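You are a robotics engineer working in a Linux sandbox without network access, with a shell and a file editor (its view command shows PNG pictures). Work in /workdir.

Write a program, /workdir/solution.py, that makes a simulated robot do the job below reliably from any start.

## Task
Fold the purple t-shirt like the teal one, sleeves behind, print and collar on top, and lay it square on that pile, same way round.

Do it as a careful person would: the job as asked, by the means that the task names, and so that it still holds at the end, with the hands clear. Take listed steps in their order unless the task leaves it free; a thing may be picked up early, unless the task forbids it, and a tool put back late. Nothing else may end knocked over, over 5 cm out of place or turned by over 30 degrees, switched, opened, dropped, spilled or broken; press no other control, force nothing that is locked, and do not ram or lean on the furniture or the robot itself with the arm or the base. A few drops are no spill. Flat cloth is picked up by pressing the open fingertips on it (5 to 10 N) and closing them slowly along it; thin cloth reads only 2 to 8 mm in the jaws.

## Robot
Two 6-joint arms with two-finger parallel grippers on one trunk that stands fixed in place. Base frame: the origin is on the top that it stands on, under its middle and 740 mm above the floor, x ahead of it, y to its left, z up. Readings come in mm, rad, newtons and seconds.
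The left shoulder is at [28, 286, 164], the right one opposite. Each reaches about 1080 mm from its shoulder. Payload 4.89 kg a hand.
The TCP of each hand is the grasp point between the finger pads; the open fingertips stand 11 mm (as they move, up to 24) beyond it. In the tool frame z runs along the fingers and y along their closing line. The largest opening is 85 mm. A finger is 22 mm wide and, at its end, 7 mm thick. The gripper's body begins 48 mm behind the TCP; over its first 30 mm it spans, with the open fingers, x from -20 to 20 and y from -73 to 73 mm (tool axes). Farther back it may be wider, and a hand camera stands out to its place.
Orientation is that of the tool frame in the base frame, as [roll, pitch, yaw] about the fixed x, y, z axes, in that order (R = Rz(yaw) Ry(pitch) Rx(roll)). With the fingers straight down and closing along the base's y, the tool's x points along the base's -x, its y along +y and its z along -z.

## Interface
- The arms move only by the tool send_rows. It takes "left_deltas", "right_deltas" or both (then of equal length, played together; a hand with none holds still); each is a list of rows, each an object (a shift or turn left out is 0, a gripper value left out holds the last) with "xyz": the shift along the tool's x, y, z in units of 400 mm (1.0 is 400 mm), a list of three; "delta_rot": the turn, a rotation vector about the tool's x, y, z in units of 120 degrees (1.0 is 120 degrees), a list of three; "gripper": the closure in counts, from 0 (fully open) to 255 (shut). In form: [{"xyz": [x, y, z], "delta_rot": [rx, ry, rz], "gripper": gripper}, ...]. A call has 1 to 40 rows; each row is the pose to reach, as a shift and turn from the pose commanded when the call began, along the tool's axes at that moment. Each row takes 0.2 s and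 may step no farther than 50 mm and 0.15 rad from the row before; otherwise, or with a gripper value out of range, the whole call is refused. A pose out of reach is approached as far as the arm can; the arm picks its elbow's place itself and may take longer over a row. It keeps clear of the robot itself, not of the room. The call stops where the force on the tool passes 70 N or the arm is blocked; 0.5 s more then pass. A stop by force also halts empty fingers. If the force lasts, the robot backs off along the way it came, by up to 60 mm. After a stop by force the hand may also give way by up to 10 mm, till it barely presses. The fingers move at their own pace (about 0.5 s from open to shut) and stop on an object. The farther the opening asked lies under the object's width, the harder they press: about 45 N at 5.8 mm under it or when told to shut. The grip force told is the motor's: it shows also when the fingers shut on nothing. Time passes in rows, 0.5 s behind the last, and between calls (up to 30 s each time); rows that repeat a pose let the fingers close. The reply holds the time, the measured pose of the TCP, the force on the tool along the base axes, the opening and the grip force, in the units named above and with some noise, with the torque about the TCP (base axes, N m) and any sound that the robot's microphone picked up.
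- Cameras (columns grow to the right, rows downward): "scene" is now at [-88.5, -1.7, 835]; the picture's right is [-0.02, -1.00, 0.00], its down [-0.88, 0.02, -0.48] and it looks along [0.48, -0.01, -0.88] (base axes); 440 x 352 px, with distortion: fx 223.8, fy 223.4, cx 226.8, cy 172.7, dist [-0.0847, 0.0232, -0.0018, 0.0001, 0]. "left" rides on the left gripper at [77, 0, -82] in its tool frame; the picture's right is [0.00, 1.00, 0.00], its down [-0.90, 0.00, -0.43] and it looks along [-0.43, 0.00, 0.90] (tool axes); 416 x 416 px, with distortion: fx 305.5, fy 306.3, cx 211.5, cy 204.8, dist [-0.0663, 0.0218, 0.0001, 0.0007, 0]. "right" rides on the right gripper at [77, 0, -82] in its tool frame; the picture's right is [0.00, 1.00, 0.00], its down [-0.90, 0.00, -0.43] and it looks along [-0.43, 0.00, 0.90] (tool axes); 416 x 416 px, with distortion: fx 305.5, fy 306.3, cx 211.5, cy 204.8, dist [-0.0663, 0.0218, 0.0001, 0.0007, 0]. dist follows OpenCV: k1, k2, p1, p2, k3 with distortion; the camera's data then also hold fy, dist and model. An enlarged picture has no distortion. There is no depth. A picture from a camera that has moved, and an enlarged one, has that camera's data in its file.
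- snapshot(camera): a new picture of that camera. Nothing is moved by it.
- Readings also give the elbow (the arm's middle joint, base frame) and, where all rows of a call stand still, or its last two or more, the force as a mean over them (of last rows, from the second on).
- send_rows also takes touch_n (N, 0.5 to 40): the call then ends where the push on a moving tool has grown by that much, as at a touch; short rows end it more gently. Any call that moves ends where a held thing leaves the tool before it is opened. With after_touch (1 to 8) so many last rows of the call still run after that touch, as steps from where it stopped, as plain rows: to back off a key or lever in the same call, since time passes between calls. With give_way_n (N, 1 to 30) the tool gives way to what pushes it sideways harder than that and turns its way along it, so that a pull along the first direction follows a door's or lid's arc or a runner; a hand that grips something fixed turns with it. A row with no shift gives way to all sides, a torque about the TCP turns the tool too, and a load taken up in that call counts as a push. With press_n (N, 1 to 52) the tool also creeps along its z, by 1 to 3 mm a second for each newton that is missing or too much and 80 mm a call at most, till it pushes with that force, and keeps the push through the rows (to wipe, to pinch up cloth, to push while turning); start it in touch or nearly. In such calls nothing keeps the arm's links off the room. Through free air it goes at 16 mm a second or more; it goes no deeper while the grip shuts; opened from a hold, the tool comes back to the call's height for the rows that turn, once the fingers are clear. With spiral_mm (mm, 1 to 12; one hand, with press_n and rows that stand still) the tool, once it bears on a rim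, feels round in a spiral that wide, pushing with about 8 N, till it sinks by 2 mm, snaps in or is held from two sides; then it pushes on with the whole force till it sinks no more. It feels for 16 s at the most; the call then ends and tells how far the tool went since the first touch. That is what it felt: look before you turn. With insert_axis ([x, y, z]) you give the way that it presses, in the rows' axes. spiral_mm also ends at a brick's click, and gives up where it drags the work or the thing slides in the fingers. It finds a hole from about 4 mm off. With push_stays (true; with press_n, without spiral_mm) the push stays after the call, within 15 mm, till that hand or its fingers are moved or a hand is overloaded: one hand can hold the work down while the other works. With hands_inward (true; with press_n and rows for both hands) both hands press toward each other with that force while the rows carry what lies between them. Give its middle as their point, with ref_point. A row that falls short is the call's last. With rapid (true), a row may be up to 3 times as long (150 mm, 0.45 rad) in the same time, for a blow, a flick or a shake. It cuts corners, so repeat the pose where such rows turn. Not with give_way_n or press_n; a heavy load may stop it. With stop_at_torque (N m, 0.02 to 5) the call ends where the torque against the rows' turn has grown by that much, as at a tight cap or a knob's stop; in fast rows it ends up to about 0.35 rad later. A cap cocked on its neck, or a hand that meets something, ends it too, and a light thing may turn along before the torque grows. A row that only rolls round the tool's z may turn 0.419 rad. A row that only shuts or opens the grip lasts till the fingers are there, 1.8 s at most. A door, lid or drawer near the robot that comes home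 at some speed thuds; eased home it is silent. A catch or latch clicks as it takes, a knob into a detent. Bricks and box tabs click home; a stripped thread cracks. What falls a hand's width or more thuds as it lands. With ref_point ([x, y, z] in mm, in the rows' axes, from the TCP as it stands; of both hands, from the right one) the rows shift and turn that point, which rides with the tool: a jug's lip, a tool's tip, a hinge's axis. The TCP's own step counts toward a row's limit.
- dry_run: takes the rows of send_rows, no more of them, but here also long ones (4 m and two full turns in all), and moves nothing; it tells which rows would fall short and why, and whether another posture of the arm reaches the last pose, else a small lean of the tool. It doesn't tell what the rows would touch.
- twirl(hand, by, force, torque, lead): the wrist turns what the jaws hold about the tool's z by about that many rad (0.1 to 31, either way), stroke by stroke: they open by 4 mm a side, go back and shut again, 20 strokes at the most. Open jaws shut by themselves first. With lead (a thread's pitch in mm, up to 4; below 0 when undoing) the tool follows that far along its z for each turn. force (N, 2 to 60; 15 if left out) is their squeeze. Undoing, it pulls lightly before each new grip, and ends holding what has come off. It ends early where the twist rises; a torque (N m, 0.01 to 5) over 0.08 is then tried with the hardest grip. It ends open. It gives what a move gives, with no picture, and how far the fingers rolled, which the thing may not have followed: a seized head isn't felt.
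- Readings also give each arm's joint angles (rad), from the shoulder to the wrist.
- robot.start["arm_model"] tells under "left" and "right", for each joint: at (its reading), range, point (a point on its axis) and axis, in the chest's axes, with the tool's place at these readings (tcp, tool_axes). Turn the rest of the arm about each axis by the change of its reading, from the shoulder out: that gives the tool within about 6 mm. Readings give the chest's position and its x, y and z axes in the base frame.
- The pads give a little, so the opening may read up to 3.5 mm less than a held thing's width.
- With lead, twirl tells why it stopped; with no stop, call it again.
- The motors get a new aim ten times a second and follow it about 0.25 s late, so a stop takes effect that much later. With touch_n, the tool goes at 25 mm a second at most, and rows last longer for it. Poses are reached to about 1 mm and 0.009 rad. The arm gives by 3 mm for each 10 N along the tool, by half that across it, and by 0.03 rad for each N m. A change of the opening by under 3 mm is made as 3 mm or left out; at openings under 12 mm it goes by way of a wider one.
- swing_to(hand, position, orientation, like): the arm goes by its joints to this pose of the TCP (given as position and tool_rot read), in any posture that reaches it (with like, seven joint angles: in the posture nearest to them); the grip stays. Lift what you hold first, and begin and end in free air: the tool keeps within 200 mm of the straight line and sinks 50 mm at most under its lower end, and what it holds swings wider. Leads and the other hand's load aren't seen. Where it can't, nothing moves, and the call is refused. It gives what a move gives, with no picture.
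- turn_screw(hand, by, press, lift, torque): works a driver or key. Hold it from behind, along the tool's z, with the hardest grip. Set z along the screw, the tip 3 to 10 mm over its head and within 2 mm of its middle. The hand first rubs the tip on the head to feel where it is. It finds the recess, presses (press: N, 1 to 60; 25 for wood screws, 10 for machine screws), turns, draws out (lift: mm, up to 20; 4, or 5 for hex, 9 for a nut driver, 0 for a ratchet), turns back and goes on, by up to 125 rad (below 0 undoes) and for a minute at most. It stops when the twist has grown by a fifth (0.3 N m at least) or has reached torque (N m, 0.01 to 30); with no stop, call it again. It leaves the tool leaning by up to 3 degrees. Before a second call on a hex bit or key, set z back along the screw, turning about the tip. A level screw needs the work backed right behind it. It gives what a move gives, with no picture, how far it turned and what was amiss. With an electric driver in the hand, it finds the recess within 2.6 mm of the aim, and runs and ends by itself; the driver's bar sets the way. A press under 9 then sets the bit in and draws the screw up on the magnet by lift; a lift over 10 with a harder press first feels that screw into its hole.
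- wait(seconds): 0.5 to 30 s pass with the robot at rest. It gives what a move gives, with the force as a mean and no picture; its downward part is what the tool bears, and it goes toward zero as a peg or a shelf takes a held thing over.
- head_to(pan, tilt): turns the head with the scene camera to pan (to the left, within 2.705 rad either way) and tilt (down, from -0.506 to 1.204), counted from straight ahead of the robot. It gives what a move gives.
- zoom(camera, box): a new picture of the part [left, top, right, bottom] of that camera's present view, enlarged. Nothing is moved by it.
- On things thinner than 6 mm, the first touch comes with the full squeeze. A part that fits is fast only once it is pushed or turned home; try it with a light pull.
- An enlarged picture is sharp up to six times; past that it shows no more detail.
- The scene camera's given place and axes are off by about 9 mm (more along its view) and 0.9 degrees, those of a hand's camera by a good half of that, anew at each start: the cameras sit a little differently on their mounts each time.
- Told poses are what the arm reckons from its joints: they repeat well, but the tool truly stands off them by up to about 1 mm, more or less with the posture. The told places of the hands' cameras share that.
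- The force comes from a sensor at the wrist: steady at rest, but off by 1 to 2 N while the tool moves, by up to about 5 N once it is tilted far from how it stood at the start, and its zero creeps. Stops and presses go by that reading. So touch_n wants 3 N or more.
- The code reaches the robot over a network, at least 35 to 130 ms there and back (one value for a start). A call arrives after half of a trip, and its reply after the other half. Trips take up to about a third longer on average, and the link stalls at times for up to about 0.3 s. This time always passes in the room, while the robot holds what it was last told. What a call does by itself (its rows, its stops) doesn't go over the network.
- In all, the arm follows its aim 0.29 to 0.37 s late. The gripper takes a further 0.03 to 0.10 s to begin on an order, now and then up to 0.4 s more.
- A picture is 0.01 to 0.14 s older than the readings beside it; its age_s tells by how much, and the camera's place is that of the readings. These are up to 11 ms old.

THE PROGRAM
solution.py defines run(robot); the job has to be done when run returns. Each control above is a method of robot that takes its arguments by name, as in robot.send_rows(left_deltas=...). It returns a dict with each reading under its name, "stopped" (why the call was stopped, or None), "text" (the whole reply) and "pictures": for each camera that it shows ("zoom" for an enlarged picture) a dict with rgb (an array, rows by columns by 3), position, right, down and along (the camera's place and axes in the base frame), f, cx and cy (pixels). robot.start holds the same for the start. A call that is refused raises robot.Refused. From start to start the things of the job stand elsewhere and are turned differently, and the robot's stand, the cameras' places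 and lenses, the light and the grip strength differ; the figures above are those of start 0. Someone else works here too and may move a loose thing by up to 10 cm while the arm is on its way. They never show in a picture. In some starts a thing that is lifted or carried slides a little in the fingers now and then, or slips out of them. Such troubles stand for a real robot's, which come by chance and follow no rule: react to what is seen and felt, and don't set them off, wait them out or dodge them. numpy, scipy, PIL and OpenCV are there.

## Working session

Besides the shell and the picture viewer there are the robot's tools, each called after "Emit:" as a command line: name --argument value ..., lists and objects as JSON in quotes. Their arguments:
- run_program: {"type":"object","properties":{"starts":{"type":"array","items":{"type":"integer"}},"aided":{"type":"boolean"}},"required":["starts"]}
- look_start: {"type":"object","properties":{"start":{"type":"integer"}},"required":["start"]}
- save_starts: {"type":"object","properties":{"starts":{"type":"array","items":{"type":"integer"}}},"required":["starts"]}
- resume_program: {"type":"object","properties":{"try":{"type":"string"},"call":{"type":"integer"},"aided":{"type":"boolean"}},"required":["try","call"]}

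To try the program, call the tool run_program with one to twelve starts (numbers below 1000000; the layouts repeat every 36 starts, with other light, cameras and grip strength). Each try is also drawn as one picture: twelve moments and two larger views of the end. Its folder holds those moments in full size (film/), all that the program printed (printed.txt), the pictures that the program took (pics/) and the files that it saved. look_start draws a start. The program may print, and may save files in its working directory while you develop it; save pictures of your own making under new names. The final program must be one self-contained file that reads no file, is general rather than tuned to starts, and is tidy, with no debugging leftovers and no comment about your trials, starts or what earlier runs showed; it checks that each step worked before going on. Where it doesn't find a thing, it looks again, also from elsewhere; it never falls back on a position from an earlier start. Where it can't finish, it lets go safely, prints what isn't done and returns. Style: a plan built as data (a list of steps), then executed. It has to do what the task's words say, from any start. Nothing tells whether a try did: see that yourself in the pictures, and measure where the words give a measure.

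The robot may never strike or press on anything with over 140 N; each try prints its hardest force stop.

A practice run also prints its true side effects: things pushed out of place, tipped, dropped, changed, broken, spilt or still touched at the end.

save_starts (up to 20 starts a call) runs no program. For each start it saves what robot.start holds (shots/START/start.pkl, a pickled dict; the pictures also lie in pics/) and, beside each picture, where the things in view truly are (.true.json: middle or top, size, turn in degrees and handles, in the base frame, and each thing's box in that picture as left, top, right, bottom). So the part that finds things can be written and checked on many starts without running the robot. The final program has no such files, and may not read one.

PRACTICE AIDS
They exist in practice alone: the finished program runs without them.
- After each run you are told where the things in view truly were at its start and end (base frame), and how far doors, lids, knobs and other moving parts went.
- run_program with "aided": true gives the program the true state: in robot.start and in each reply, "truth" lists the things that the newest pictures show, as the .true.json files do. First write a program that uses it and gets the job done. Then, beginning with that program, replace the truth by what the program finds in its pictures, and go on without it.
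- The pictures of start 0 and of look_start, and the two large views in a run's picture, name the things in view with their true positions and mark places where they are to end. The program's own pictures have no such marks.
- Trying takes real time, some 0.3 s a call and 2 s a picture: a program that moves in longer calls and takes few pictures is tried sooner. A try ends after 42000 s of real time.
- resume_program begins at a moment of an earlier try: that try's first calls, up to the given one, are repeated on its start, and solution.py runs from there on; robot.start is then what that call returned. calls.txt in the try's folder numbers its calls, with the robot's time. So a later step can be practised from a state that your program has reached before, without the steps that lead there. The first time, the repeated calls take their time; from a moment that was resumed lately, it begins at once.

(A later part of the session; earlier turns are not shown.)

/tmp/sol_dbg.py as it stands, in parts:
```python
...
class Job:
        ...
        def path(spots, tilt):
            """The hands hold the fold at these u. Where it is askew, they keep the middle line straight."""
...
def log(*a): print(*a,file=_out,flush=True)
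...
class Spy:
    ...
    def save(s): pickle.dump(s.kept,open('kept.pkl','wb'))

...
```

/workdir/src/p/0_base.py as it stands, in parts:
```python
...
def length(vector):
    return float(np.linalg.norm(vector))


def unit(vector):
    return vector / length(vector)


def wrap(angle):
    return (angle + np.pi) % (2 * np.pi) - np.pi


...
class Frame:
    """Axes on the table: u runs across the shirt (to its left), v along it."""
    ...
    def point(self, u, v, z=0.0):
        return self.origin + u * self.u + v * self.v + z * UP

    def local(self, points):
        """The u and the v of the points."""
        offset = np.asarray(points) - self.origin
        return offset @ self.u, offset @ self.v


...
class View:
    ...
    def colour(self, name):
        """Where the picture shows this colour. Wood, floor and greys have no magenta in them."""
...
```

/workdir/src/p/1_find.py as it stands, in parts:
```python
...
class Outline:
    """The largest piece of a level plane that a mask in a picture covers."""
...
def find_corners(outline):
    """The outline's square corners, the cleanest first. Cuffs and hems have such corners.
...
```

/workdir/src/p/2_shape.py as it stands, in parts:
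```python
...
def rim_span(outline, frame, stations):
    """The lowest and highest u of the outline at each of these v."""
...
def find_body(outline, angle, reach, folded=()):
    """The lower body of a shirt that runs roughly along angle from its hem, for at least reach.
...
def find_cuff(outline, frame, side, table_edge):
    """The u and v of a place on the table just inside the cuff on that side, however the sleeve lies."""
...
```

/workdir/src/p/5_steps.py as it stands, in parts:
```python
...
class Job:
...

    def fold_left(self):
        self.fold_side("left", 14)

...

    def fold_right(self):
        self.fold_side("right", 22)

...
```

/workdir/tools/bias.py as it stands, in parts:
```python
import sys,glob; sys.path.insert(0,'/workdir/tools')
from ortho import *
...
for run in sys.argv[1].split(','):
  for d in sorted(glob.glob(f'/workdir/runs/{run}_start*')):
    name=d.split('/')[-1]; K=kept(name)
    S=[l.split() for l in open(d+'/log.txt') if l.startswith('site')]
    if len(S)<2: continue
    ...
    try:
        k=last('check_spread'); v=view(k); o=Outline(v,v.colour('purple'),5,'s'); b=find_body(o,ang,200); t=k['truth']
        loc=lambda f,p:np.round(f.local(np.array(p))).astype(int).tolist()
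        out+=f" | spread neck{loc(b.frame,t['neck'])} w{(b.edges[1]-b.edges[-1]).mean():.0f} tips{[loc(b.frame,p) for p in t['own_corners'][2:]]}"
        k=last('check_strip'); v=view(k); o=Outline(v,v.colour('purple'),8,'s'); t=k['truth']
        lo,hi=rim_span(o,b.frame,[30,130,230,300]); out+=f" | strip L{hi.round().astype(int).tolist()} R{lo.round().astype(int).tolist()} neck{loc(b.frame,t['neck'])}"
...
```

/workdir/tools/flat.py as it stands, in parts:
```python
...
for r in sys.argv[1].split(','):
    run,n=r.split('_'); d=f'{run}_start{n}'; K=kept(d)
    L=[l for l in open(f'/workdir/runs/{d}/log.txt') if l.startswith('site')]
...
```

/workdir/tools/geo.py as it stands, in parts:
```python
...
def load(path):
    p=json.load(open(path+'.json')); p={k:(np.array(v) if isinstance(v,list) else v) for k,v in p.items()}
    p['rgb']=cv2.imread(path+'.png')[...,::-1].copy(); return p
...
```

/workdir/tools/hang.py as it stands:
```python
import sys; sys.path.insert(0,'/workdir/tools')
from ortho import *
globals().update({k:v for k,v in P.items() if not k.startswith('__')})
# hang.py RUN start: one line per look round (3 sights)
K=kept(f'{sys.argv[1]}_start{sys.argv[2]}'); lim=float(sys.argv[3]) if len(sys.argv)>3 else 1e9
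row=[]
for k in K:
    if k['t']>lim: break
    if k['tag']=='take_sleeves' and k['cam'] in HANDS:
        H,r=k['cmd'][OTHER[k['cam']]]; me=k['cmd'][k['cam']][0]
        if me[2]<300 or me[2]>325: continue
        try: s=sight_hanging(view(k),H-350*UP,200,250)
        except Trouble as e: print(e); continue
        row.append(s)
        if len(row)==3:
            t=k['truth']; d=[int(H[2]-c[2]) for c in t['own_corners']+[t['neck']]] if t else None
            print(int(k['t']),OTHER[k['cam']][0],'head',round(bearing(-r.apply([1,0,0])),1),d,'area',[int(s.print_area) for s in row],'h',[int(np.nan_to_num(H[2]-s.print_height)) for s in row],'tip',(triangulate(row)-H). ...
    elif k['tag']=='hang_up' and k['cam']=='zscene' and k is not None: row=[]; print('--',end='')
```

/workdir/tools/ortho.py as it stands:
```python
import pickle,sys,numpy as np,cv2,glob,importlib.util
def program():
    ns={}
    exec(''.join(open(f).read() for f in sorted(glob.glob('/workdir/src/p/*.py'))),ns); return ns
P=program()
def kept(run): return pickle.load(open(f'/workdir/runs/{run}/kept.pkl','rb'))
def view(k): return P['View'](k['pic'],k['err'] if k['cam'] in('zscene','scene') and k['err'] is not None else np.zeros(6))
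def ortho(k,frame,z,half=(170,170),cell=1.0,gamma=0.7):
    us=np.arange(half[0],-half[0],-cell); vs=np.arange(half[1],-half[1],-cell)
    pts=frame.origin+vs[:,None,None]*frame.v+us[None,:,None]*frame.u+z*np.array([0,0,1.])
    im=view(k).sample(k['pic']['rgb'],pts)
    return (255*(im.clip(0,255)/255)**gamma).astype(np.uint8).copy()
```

View /workdir/view/b.png

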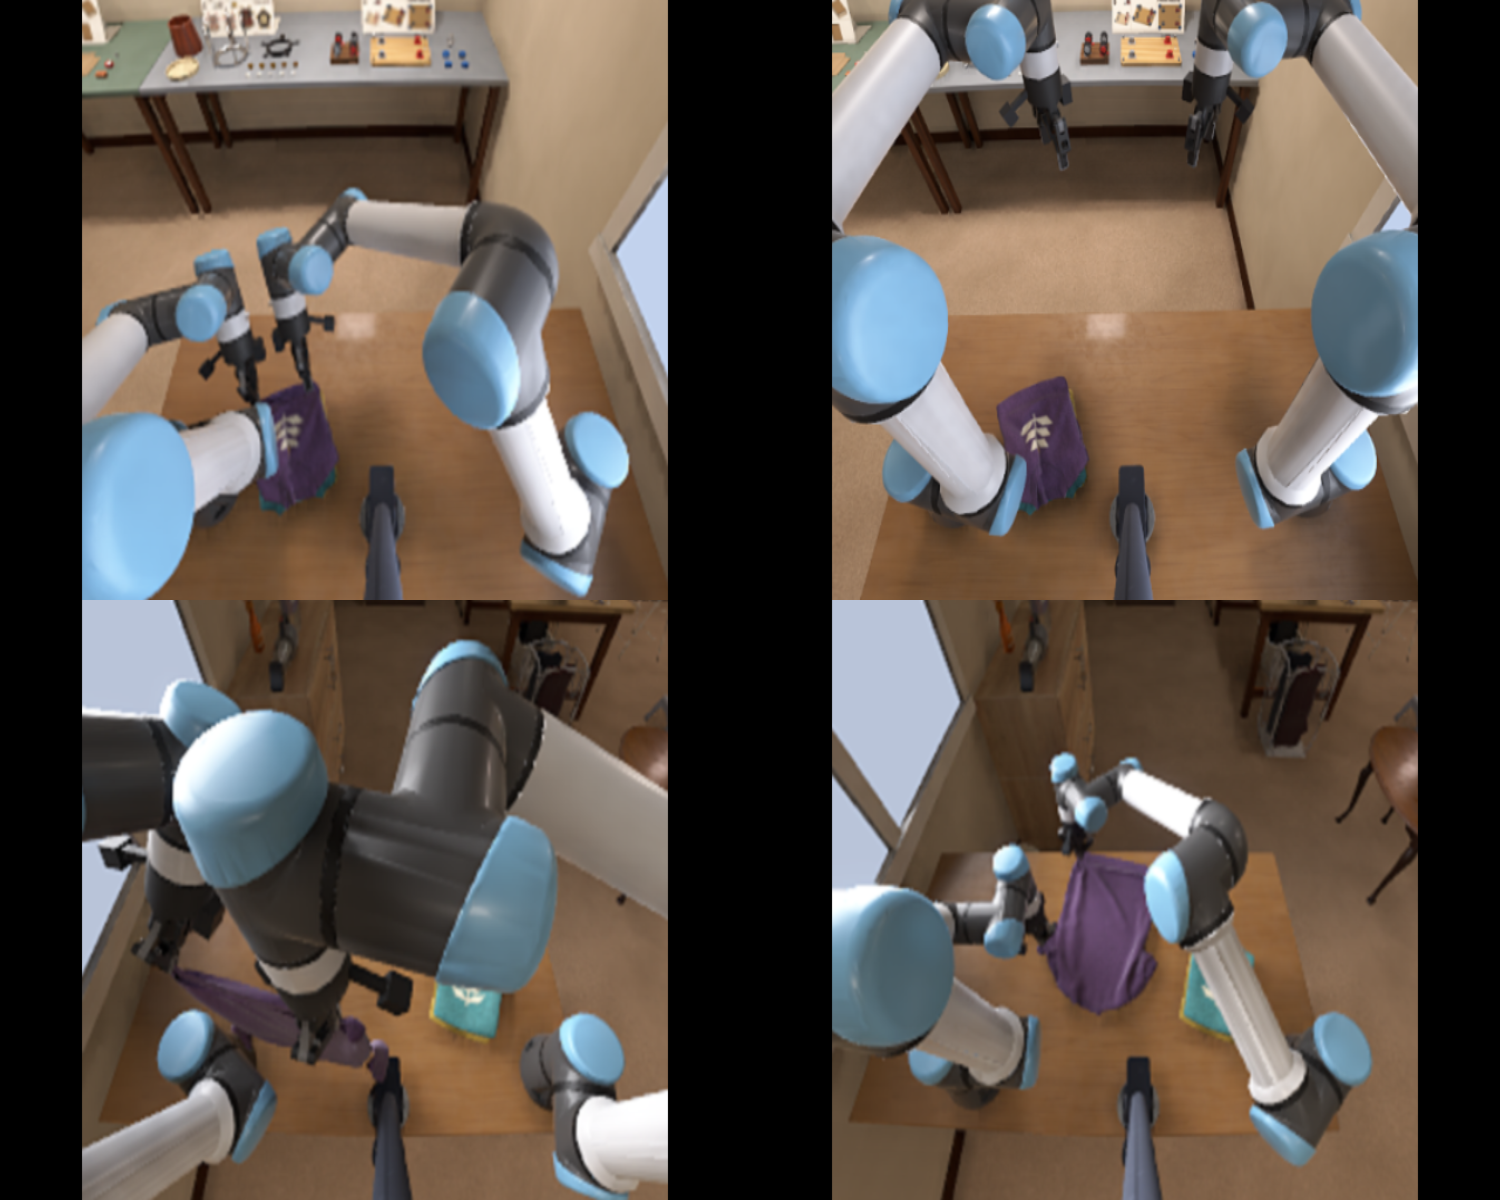

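```bash
cd /workdir; cat > tools/crease.py <<'E'
import sys,glob,re; sys.path.insert(0,'/workdir/tools')
from ortho import *
globals().update({k:v for k,v in P.items() if not k.startswith('__')})
R=[]
for run in sys.argv[1].split(','):
  for d in sorted(glob.glob(f'/workdir/runs/{run}_start*')):
    name=d.split('/')[-1]; K=kept(name); LOG=open(d+'/log.txt').read().split('\n')
    S=[l.split() for l in LOG if l.startswith('site')]
    if len(S)<2: continue
    ang=float(S[1][-1]); edge=float(S[0][1])
    def last(tag):
        L=[k for k in K if k['tag']==tag and k['cam']=='zscene']
        L=[k for k in L if k['t']==L[0]['t']]
        return L[-1] if L else None
    try:
        k=last('check_spread'); v=view(k); o0=Outline(v,v.colour('purple'),5,'s'); b=find_body(o0,ang,200); f=b.frame
        if k['truth'] and f.local(np.array(k['truth']['neck']))[1]<300: continue
        u,vv=f.local(o0.rim); top=vv.max(); over=f.point(0,436)[0]-edge
        col=np.mean(rim_span(o0,f,[top-20,top-28])) if over<15 else np.nan
        nk=f.local(np.array(k['truth']['neck']))[0] if k['truth'] else np.nan
        k=last('check_strip'); v=view(k); o=Outline(v,v.colour('purple'),8,'s')
        st=[230,300]+([370] if over<30 else []); lo,hi=rim_span(o,f,st)
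        for tag in ('fold_left','fold_right'):
            L=[l for l in LOG if l.startswith(tag+' send')]; i=[j for j,l in enumerate(L) if ' P ' in l][0]
            pts=lambda l:[np.array(eval(m)) for m in re.findall(r'[lr](\[[^\]]*\])',l)]
            a,e=[max((f.local(p) for p in pts(L[j])),key=lambda q:q[1]) for j in (i,i+1)]
            s=np.sign(a[0]); ed=hi if s>0 else -lo
            row=(s*a[0],a[1],s*(a[0]+e[0])/2,ed[0],ed[1],ed[2] if len(ed)>2 else np.nan,over,s*nk)
            R.append((int(run),)+row)
            print(name,tag[5:6],np.round(row).tolist(), 'collar',round(col) if col==col else '', 'neck',round(nk) if nk==nk else '')
    except Exception as e: print(name,repr(e)[:50])
np.save('/workdir/view/crease.npy',np.array(R))
E
python3 tools/crease.py 015,016,018,025
```

```text
015_start0 l [171.0, 302.0, 93.0, 98.0, 99.0, 95.0, -10.0, 1.0] collar 8 neck 1
015_start0 r [220.0, 310.0, 87.0, 85.0, 85.0, 89.0, -10.0, -1.0] collar 8 neck 1
015_start1 l [209.0, 318.0, 93.0, 90.0, 91.0, 93.0, -33.0, -6.0] collar 8 neck -6
015_start1 r [188.0, 300.0, 94.0, 83.0, 86.0, 98.0, -33.0, 6.0] collar 8 neck -6
015_start14 l [216.0, 293.0, 93.0, 88.0, 85.0, 87.0, -7.0, 9.0] collar 4 neck 9
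015_start14 r [167.0, 316.0, 91.0, 85.0, 92.0, 97.0, -7.0, -9.0] collar 4 neck 9
015_start20 l [178.0, 276.0, 95.0, 92.0, 94.0, 103.0, -10.0, 19.0] collar 7 neck 19
015_start20 r [212.0, 310.0, 86.0, 80.0, 80.0, 77.0, -10.0, -19.0] collar 7 neck 19
015_start26 l [164.0, 302.0, 92.0, 87.0, 92.0, 110.0, 27.0, 18.0] collar  neck 18
015_start26 r [177.0, 322.0, 85.0, 84.0, 88.0, 95.0, 27.0, -18.0] collar  neck 18
015_start3 l [206.0, 299.0, 94.0, 92.0, 95.0, 93.0, 17.0, 3.0] collar  neck 3
015_start3 r [193.0, 305.0, 92.0, 92.0, 91.0, 103.0, 17.0, -3.0] collar  neck 3
015_start30 l [193.0, 301.0, 95.0, 93.0, 91.0, 93.0, 19.0, 3.0] collar  neck 3
015_start30 r [171.0, 295.0, 85.0, 82.0, 84.0, 99.0, 19.0, -3.0] collar  neck 3
015_start5 l [176.0, 308.0, 93.0, 96.0, 96.0, 97.0, -21.0, 3.0] collar 0 neck 3
015_start5 r [201.0, 302.0, 89.0, 84.0, 81.0, 89.0, -21.0, -3.0] collar 0 neck 3
015_start6 l [234.0, 304.0, 94.0, 89.0, 91.0, 90.0, 6.0, 10.0] collar 11 neck 10
015_start6 r [216.0, 316.0, 91.0, 90.0, 93.0, 99.0, 6.0, -10.0] collar 11 neck 10
015_start9 l [201.0, 305.0, 93.0, 86.0, 89.0, 89.0, -13.0, 5.0] collar 7 neck 5
015_start9 r [221.0, 312.0, 92.0, 85.0, 86.0, 88.0, -13.0, -5.0] collar 7 neck 5
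016_start21 TypeError("'NoneType' object is not subscriptable"
016_start26 l [190.0, 306.0, 84.0, 82.0, 85.0, nan, 33.0, 2.0] collar  neck 2
016_start26 r [213.0, 305.0, 92.0, 89.0, 90.0, nan, 33.0, -2.0] collar  neck 2
016_start30 l [193.0, 301.0, 85.0, 84.0, 81.0, 76.0, 17.0, 19.0] collar  neck 19
016_start30 r [210.0, 313.0, 84.0, 85.0, 84.0, 83.0, 17.0, -19.0] collar  neck 19
016_start5 l [171.0, 292.0, 80.0, 98.0, 94.0, 91.0, -18.0, 6.0] collar -2 neck 6
016_start5 r [174.0, 322.0, 78.0, 83.0, 81.0, 82.0, -18.0, -6.0] collar -2 neck 6
018_start52 l [185.0, 312.0, 83.0, 83.0, 81.0, 75.0, 29.0, 2.0] collar  neck 2
018_start52 r [218.0, 304.0, 92.0, 84.0, 86.0, 89.0, 29.0, -2.0] collar  neck 2
018_start54 l [216.0, 302.0, 90.0, 93.0, 93.0, 89.0, -480.0, -4.0] collar 1 neck 4
018_start54 r [201.0, 303.0, 89.0, 89.0, 93.0, 97.0, -480.0, 4.0] collar 1 neck 4
018_start57 Trouble('the shirt does not lie spread out')
018_start69 l [202.0, 303.0, 87.0, 84.0, 81.0, 76.0, 27.0, 5.0] collar  neck 5
018_start69 r [174.0, 323.0, 81.0, 88.0, 85.0, 88.0, 27.0, -5.0] collar  neck 5
018_start71 TypeError("'NoneType' object is not subscriptable"
025_start12 l [176.0, 297.0, 85.0, 86.0, 81.0, nan, 65.0, 0.0] collar  neck 0
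025_start12 r [185.0, 312.0, 89.0, 93.0, 90.0, nan, 65.0, -0.0] collar  neck 0
025_start13 l [168.0, 307.0, 82.0, 85.0, 84.0, nan, 74.0, -5.0] collar  neck -5
025_start13 r [171.0, 323.0, 81.0, 89.0, 87.0, nan, 74.0, 5.0] collar  neck -5
025_start15 l [160.0, 270.0, 81.0, 85.0, 91.0, nan, 127.0, -6.0] collar  neck -6
025_start15 r [183.0, 296.0, 86.0, 86.0, 83.0, nan, 127.0, 6.0] collar  neck -6
025_start16 l [201.0, 308.0, 90.0, 94.0, 94.0, 92.0, 29.0, 7.0] collar  neck 7
025_start16 r [197.0, 309.0, 84.0, 84.0, 82.0, 79.0, 29.0, -7.0] collar  neck 7
025_start2 l [171.0, 305.0, 83.0, 86.0, 82.0, nan, 78.0, -4.0] collar  neck -4
025_start2 r [200.0, 305.0, 90.0, 92.0, 91.0, nan, 78.0, 4.0] collar  neck -4
025_start21 l [179.0, 291.0, 85.0, 90.0, 94.0, 94.0, -470.0, 6.0] collar 11 neck -6
025_start21 r [163.0, 290.0, 76.0, 82.0, 77.0, 70.0, -470.0, -6.0] collar 11 neck -6
025_start28 l [172.0, 303.0, 84.0, 87.0, 87.0, 85.0, 23.0, 6.0] collar  neck 6
025_start28 r [186.0, 297.0, 87.0, 91.0, 88.0, 84.0, 23.0, -6.0] collar  neck 6
025_start29 l [160.0, 276.0, 81.0, 89.0, 106.0, nan, 123.0, -9.0] collar  neck -9
025_start29 r [206.0, 303.0, 90.0, 87.0, 82.0, nan, 123.0, 9.0] collar  neck -9
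025_start33 l [194.0, 309.0, 88.0, 87.0, 87.0, 83.0, 21.0, 3.0] collar  neck 3
025_start33 r [224.0, 310.0, 93.0, 93.0, 94.0, 95.0, 21.0, -3.0] collar  neck 3
025_start35 l [185.0, 304.0, 86.0, 80.0, 74.0, 68.0, 16.0, 4.0] collar  neck 4
025_start35 r [222.0, 308.0, 96.0, 95.0, 95.0, 99.0, 16.0, -4.0] collar  neck 4
025_start6 l [204.0, 302.0, 90.0, 90.0, 92.0, 101.0, 6.0, 14.0] collar 11 neck 14
025_start6 r [208.0, 317.0, 99.0, 96.0, 99.0, 103.0, 6.0, -14.0] collar 11 neck 14
025_start7 l [176.0, 304.0, 84.0, 93.0, 92.0, nan, 97.0, 31.0] collar  neck 31
025_start7 r [181.0, 309.0, 76.0, 84.0, 76.0, nan, 97.0, -31.0] collar  neck 31
```

```bash
cd /workdir; python3 - <<'E'
import numpy as np
R=np.load('view/crease.npy'); run,u,v,c,e230,e300,e370,over,nk=R.T
for nm,y in (('230',e230),('300',e300),('370',e370)):
    m=np.isfinite(y); A=np.column_stack([np.ones(len(y)),c-88,u-193,v-305])[m]
    k,res,*_=np.linalg.lstsq(A,y[m],rcond=None); print(nm,k.round(2),'sd',(y[m]-A@k).std().round(1),'raw',y[m].mean().round(1),y[m].std().round(1))
E
```

```text
230 [ 8.794e+01  5.200e-01 -6.000e-02 -1.000e-02] sd 4.0 raw 88.0 4.6
300 [87.93  0.83 -0.11 -0.09] sd 4.9 raw 88.0 6.2
370 [ 8.91e+01  1.54e+00 -2.00e-01  7.00e-02] sd 6.4 raw 90.1 9.3
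```

```bash
cd /workdir; cat > tools/spread.py <<'E'
import sys,glob,re; sys.path.insert(0,'/workdir/tools')
from ortho import *
globals().update({k:v for k,v in P.items() if not k.startswith('__')})
for run in sys.argv[1].split(','):
  for d in sorted(glob.glob(f'/workdir/runs/{run}_start*')):
    name=d.split('/')[-1]; K=kept(name); LOG=open(d+'/log.txt').read().split('\n')
    S=[l.split() for l in LOG if l.startswith('site')]
    if len(S)<2: continue
    ang=float(S[1][-1]); edge=float(S[0][1])
    L=[k for k in K if k['tag'] in('check_spread','check_face') and k['cam']=='zscene']
    for t in sorted({k['t'] for k in L})[:int(sys.argv[2]) if len(sys.argv)>2 else 1]:
      k=[k for k in L if k['t']==t][-1]
      try:
        v=view(k); o=Outline(v,v.colour('purple'),5,'s'); b=find_body(o,ang,200); f=b.frame; w=b.edges[1]-b.edges[-1]
        if k['truth'] and f.local(np.array(k['truth']['neck']))[1]<300: continue
        c={s:f.local(b.corners[s]) for s in (1,-1)}
        print(name[:3],name[9:],round(t),'w',round(w.min()),round(w.max()),'hem',np.round([c[1][0],c[-1][0],c[1][1]-c[-1][1]]).astype(int),'turn',round(wrap(f.angle-ang),2),'cuffs',[round(abs(find_cuff(o,f,s,edge)[0])) for s in (1,-1)],'top',round(f.local(o.rim)[1].max()))
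      except Exception as e: print(name,repr(e)[:60])
E
python3 tools/spread.py 015,016,018,025
```

```text
015 0 83 w 302 312 hem [ 128 -145   -1] turn 0.02 cuffs [172, 220] top 444
015 1 94 w 309 314 hem [ 148 -145    8] turn 0.05 cuffs [210, 188] top 443
015 14 81 w 314 315 hem [ 144 -162   -9] turn -0.03 cuffs [216, 171] top 431
015 20 87 w 302 311 hem [ 130 -153    4] turn 0.02 cuffs [176, 211] top 432
015 26 90 w 297 314 hem [ 117 -153  -24] turn 0.0 cuffs [164, 178] top 431
015 3 90 w 309 312 hem [ 147 -153    5] turn -0.01 cuffs [205, 191] top 429
015 30 88 w 295 302 hem [ 124 -150    1] turn 0.02 cuffs [192, 169] top 436
015 5 89 w 305 313 hem [ 128 -155   -3] turn 0.07 cuffs [176, 200] top 442
015 6 96 w 309 313 hem [ 139 -150   -4] turn 0.02 cuffs [233, 215] top 438
015 9 84 w 308 311 hem [ 138 -153   -2] turn -0.02 cuffs [200, 222] top 438
016_start21 Trouble('a sleeve is hidden under the shirt')
016 26 103 w 302 314 hem [ 134 -147    8] turn 0.0 cuffs [190, 215] top 428
016 30 79 w 305 310 hem [ 124 -156  -13] turn 0.02 cuffs [193, 213] top 434
016 5 87 w 312 315 hem [ 139 -153  -10] turn -0.0 cuffs [171, 178] top 437
018 52 101 w 294 309 hem [ 128 -143   -3] turn 0.03 cuffs [185, 220] top 427
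018 54 101 w 313 317 hem [ 143 -161    0] turn 0.01 cuffs [200, 216] top 432
018_start57 Trouble('the shirt does not lie spread out')
018 69 91 w 311 314 hem [ 145 -149    2] turn 0.03 cuffs [201, 176] top 430
018 71 95 w 309 312 hem [ 141 -151   -5] turn -0.05 cuffs [192, 184] top 430
025 12 85 w 307 310 hem [ 136 -153    3] turn 0.02 cuffs [175, 184] top 394
025 13 91 w 308 312 hem [ 132 -148    2] turn 0.0 cuffs [168, 172] top 390
025 15 86 w 305 311 hem [ 138 -152   -6] turn 0.01 cuffs [160, 186] top 358
025 16 100 w 309 315 hem [ 133 -152  -12] turn 0.01 cuffs [200, 196] top 426
025 2 90 w 317 318 hem [ 145 -153    8] turn 0.04 cuffs [170, 199] top 380
025 21 107 w 287 308 hem [ 147 -155    7] turn 0.01 cuffs [165, 179] top 431
025 28 92 w 314 316 hem [ 142 -161   -3] turn 0.03 cuffs [173, 188] top 427
025 29 90 w 313 317 hem [ 144 -154   -7] turn 0.01 cuffs [161, 215] top 346
025 33 88 w 306 312 hem [ 126 -146   -1] turn 0.03 cuffs [194, 225] top 433
025 35 95 w 313 315 hem [ 146 -153   -1] turn 0.01 cuffs [185, 223] top 433
025 6 90 w 306 312 hem [ 139 -152   -9] turn -0.02 cuffs [205, 208] top 437
025 7 88 w 300 314 hem [ 112 -150  -22] turn -0.01 cuffs [176, 179] top 359
```

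```bash
cd /workdir; cat tools/ed.py; cat > tools/cuffs.py <<'E'
import sys,glob,re; sys.path.insert(0,'/workdir/tools')
from ortho import *
globals().update({k:v for k,v in P.items() if not k.startswith('__')})
ims=[]
for spec in sys.argv[1].split(','):
    run,n,tag=spec.split(':'); K=kept(f'{run}_start{n}')
    L=[k for k in K if k['tag']==tag and k['cam']=='zscene']
    for t in sorted({k['t'] for k in L})[(1 if tag=='hang_up' else 0):]:
        k=[k for k in L if k['t']==t][-1]; v=view(k); o=Outline(v,v.colour('purple'),3,'s'); f=Frame(o.middle,0); c=1.6
        im=ortho(k,f,3,half=(280,240),cell=c); px=lambda p:(int((280-f.local(p)[0])/c),int((240-f.local(p)[1])/c))
        C=find_corners(o)
        for i,a in enumerate(C):
            pair=any(abs(length(b.point-a.point)-77)<16 and unit(b.point-a.point)@a.edge>0.93 for b in C if b is not a)
            cv2.line(im,px(a.point),px(a.point+38*a.edge+6*a.inward),(0,255,0) if pair else (255,255,0),2); cv2.putText(im,f'{a.score:.0f}',px(a.point),0,0.4,(255,255,255),1)
        if k['truth']:
            for j,q in enumerate(k['truth']['own_corners']): cv2.circle(im,px(np.array(q)),4,(255,0,0) if j<2 else (0,255,255),1)
        cv2.putText(im,f'{run} {n} t{t:.0f}',(3,14),0,0.5,(255,255,0),1); ims.append(im)
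m=int(sys.argv[2]); ims+=[ims[0]*0]*(-len(ims)%m)
cv2.imwrite('/workdir/view/b.png',np.vstack([np.hstack(ims[i:i+m]) for i in range(0,len(ims),m)])[...,::-1])
E
for s in runs/018_start* runs/016_start*; do echo $s $(grep -c '^!!' $s/log.txt); done | awk '$2>0'; python3 tools/cuffs.py 025:28:check_hem,025:29:check_hem,025:6:check_spread,025:33:check_spread,025:16:check_spread,018:57:hang_up,018:71:hang_up,018:38:hang_up,018:51:hang_up,018:65:hang_up 5
```

```text
def sub(f,a,b,n=1):
    p='/workdir/src/p/'+f; s=open(p).read(); assert s.count(a)>=1,(f,a[:60]); open(p,'w').write(s.replace(a,b) if n==0 else s.replace(a,b,n))
def cut(f,a,b,new):
    p='/workdir/src/p/'+f; s=open(p).read(); i=s.index(a); j=s.index(b,i) if b else len(s); open(p,'w').write(s[:i]+new+s[j:])
runs/018_start38 3
runs/018_start43 3
runs/018_start57 3
runs/018_start68 3
runs/018_start71 3
runs/016_start13 3
runs/016_start15 3
runs/016_start18 3
runs/016_start2 3
runs/016_start21 3
runs/016_start29 3
runs/016_start32 3
runs/016_start7 3
```

View /workdir/view/b.png

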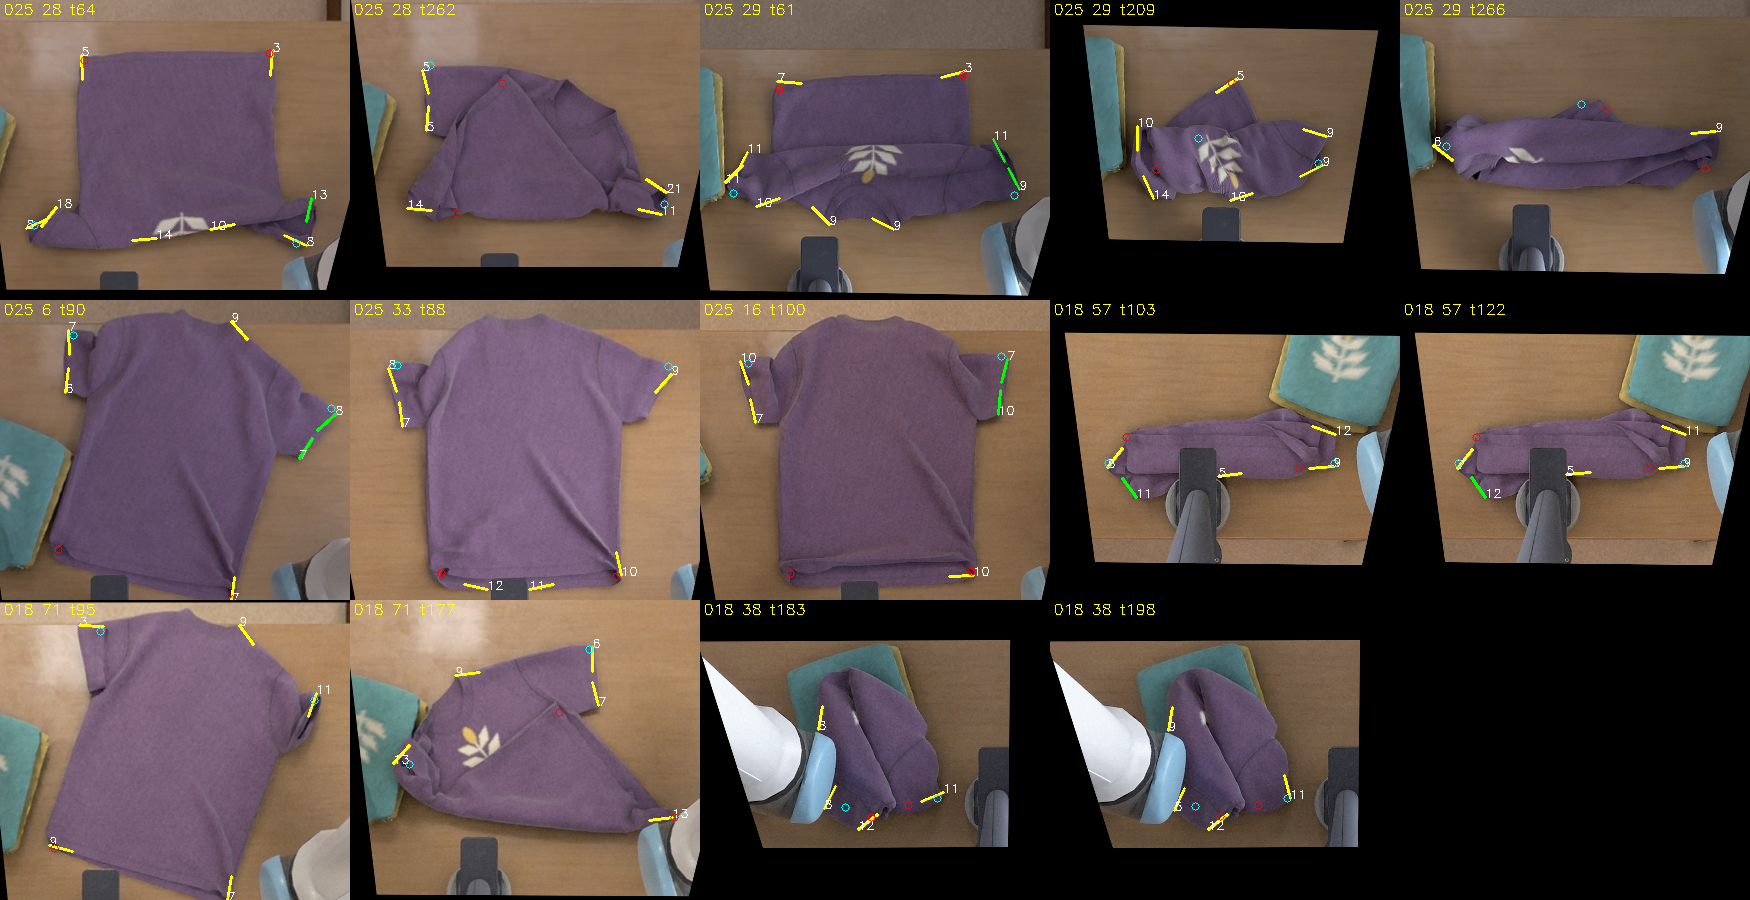

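```bash
cd /workdir; for s in 2 7 12 13 15 29 21 35 16 33 28 6; do echo "025 $s"; python3 tools/hang.py 025 $s; done 2>&1 | tr -d '-' | cut -c1-150 | grep -v '^$'; for s in 71 68 43 57; do echo "018 $s"; python3 tools/hang.py 018 $s; done 2>&1 | cut -c1-150
```

```text
025 2
39 r head 0.4 [291, 453, 458, 40, 260] area [2400, 3921, 479] h [210, 204, 165] tip [  25   45 474]
025 7
43 r head 0.3 [295, 446, 448, 46, 245] area [1919, 2031, 1152] h [194, 201, 200] tip [  46   38 455]
025 12
40 r head 0.3 [300, 457, 460, 23, 257] area [2160, 3501, 1980] h [208, 204, 203] tip [  29   42 471]
025 13
40 r head 0.3 [300, 455, 457, 26, 260] area [2697, 2652, 238] h [209, 208, 233] tip [  36   41 476]
025 15
40 r head 0.4 [303, 457, 460, 27, 261] area [2983, 2333, 1071] h [218, 218, 235] tip [  24   37 476]
025 29
39 r head 0.3 [301, 458, 459, 47, 266] area [2886, 2009, 0] h [205, 202, 0] tip [  11   51 483]
178 l head 0.3 [295, 173, 221, 370, 269] area [0, 0, 0] h [0, 0, 0] tip [ 15  58 373]
188 l head 2.9 [297, 179, 223, 372, 272] area [452, 983, 886] h [179, 167, 159] tip [  27   49 372]
240 r head 0.3 [16, 268, 503, 361, 468] area [654, 0, 0] h [340, 0, 0] tip [  15   17 539]
248 r head 0.3 [16, 268, 503, 361, 468] area [1251, 1041, 369] h [337, 337, 338] tip [  38   3 530]
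025 21
44 l head 0.4 [319, 473, 470, 30, 261] area [0, 294, 875] h [0, 217, 325] tip [  60  32 467]
52 l head 1.1 [318, 473, 469, 29, 260] area [0, 472, 0] h [0, 334, 0] tip [  39  55 467]
61 l head 2.9 [322, 476, 471, 27, 255] area [409, 2882, 2875] h [200, 232, 233] tip [ 39   43 509]
025 35
40 r head 0.4 [295, 455, 459, 27, 265] area [3087, 679, 0] h [205, 170, 0] tip [  4  48 510]
48 r head 0.4 [296, 456, 460, 26, 266] area [2290, 3195, 2191] h [213, 208, 199] tip [  29   26 474]
025 16
43 r head 0.4 [293, 455, 456, 29, 263] area [0, 0, 0] h [0, 0, 0] tip [ 48   39 454]
53 r head 2.9 [297, 456, 458, 28, 266] area [1836, 2279, 3066] h [204, 204, 196] tip [  50   36 464]
025 33
40 r head 0.4 [295, 455, 458, 38, 266] area [2742, 1494, 0] h [210, 203, 0] tip [  6  47 508]
025 28
35 r head 0.4 [300, 456, 460, 23, 259] area [2225, 247, 0] h [197, 174, 0] tip [ 14  17 494]
42 r head 0.3 [302, 457, 461, 26, 260] area [3307, 2252, 396] h [209, 200, 173] tip [   7   25 474]
214 l head 0.4 [63, 266, 427, 303, 379] area [983, 0, 0] h [238, 0, 0] tip [   3   54 428]
221 l head 0.3 [64, 267, 427, 304, 380] area [2085, 1422, 418] h [237, 236, 234] tip [ 31   43 425]
238 l head 0.1 [64, 268, 428, 304, 381] area [1575, 429, 0] h [238, 230, 0] tip [  4   47 429]
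025 6
41 r head 0.3 [305, 462, 465, 17, 262] area [3375, 2178, 288] h [219, 219, 253] tip [  10   37 479]
018 71
----40 r head 0.3 [291, 447, 456, 44, 268] area [0, 1026, 1278] h [0, 220, 224] tip [  58    5 -465]
----122 l head -0.3 [309, 466, 440, 16, 213] area [0, 0, 0] h [0, 0, 0] tip [-119  119 -505]
132 l head 2.9 [310, 466, 441, 16, 214] area [0, 0, 0] h [0, 0, 0] tip [  89    9 -468]
141 l head -1.8 [311, 467, 442, 17, 214] area [0, 0, 0] h [0, 0, 0] tip [  24  -26 -440]
152 l head 1.2 [312, 469, 442, 16, 214] area [0, 0, 0] h [0, 0, 0] tip [ -18  -75 -463]
----203 r head 0.3 [491, 322, 18, 478, 261] area [252, 0, 443] h [258, 0, 451] tip [ -61  -42 -523]
211 r head 1.1 [492, 323, 18, 480, 261] area [0, 0, 0] h [0, 0, 0] tip [  -8   -2 -493]
221 r head -2.9 [494, 325, 16, 481, 258] area [0, 0, 0] h [0, 0, 0] tip [   0   14 -488]
230 r head 1.9 [494, 326, 15, 482, 259] area [0, 0, 0] h [0, 0, 0] tip [  -4    0 -497]
240 r head -1.1 [495, 327, 15, 482, 259] area [357, 643, 3501] h [266, 264, 233] tip [  29   29 -494]
249 r head -0.5 [496, 327, 15, 482, 259] area [3316, 3366, 1217] h [232, 233, 239] tip [   6   49 -492]
018 68
----39 r head 0.4 [298, 456, 458, 21, 262] area [1908, 551, 0] h [222, 229, 0] tip [   9  -39 -508]
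47 r head -0.3 [298, 456, 457, 20, 261] area [1534, 3168, 317] h [223, 202, 236] tip [  37   32 -475]
----100 r head 0.3 [39, 253, 485, 374, 481] area [0, 0, 0] h [0, 0, 0] tip [  62   23 -513]
110 r head -2.9 [38, 253, 486, 375, 482] area [0, 0, 0] h [0, 0, 0] tip [  35   38 -496]
119 r head 1.8 [38, 253, 486, 375, 482] area [0, 0, 0] h [0, 0, 0] tip [ -22   88 -498]
130 r head -1.2 [40, 255, 487, 374, 482] area [0, 0, 0] h [0, 0, 0] tip [ -57  -88 -554]
----184 l head -0.3 [345, 491, 451, 38, 219] area [0, 0, 0] h [0, 0, 0] tip [  47  -42 -491]
195 l head 2.9 [346, 491, 453, 38, 220] area [0, 0, 0] h [0, 0, 0] tip [  64  -24 -466]
204 l head -1.8 [347, 492, 453, 39, 221] area [0, 0, 0] h [0, 0, 0] tip [ -29  -33 -492]
215 l head 1.2 [347, 491, 455, 38, 223] area [0, 0, 0] h [0, 0, 0] tip [ -15  120 -545]
231 l head 0.7 [347, 494, 462, 37, 222] area [0, 0, 0] h [0, 0, 0] tip [ -16  159 -581]
239 l head 0.2 [346, 495, 461, 38, 223] area [0, 0, 0] h [0, 0, 0] tip [  79   -2 -499]
018 43
----40 r head 0.4 [287, 446, 448, 34, 248] area [2241, 2495, 0] h [199, 189, 0] tip [  25   50 -451]
----88 r head 0.3 [19, 307, 495, 332, 432] area [0, 0, 0] h [0, 0, 0] tip [ -26   86 -491]
100 r head -2.9 [16, 307, 503, 334, 437] area [0, 708, 1404] h [0, 301, 298] tip [  14  -47 -496]
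----155 r head 0.4 [356, 503, 464, 22, 223] area [0, 1014, 1797] h [0, 229, 223] tip [  -5   39 -497]
018 57
----47 l head -0.4 [305, 465, 464, 23, 261] area [0, 0, 0] h [0, 0, 0] tip [  45  -70 -470]
58 l head 2.9 [308, 469, 467, 27, 261] area [2614, 3071, 605] h [222, 225, 257] tip [  -1  -43 -479]
--------157 l head -0.4 [56, 307, 493, 47, 295] area [0, 0, 0] h [0, 0, 0] tip [  43  -25 -503]
168 l head 2.9 [58, 310, 495, 48, 297] area [969, 726, 0] h [271, 278, 0] tip [ -42   39 -500]
```

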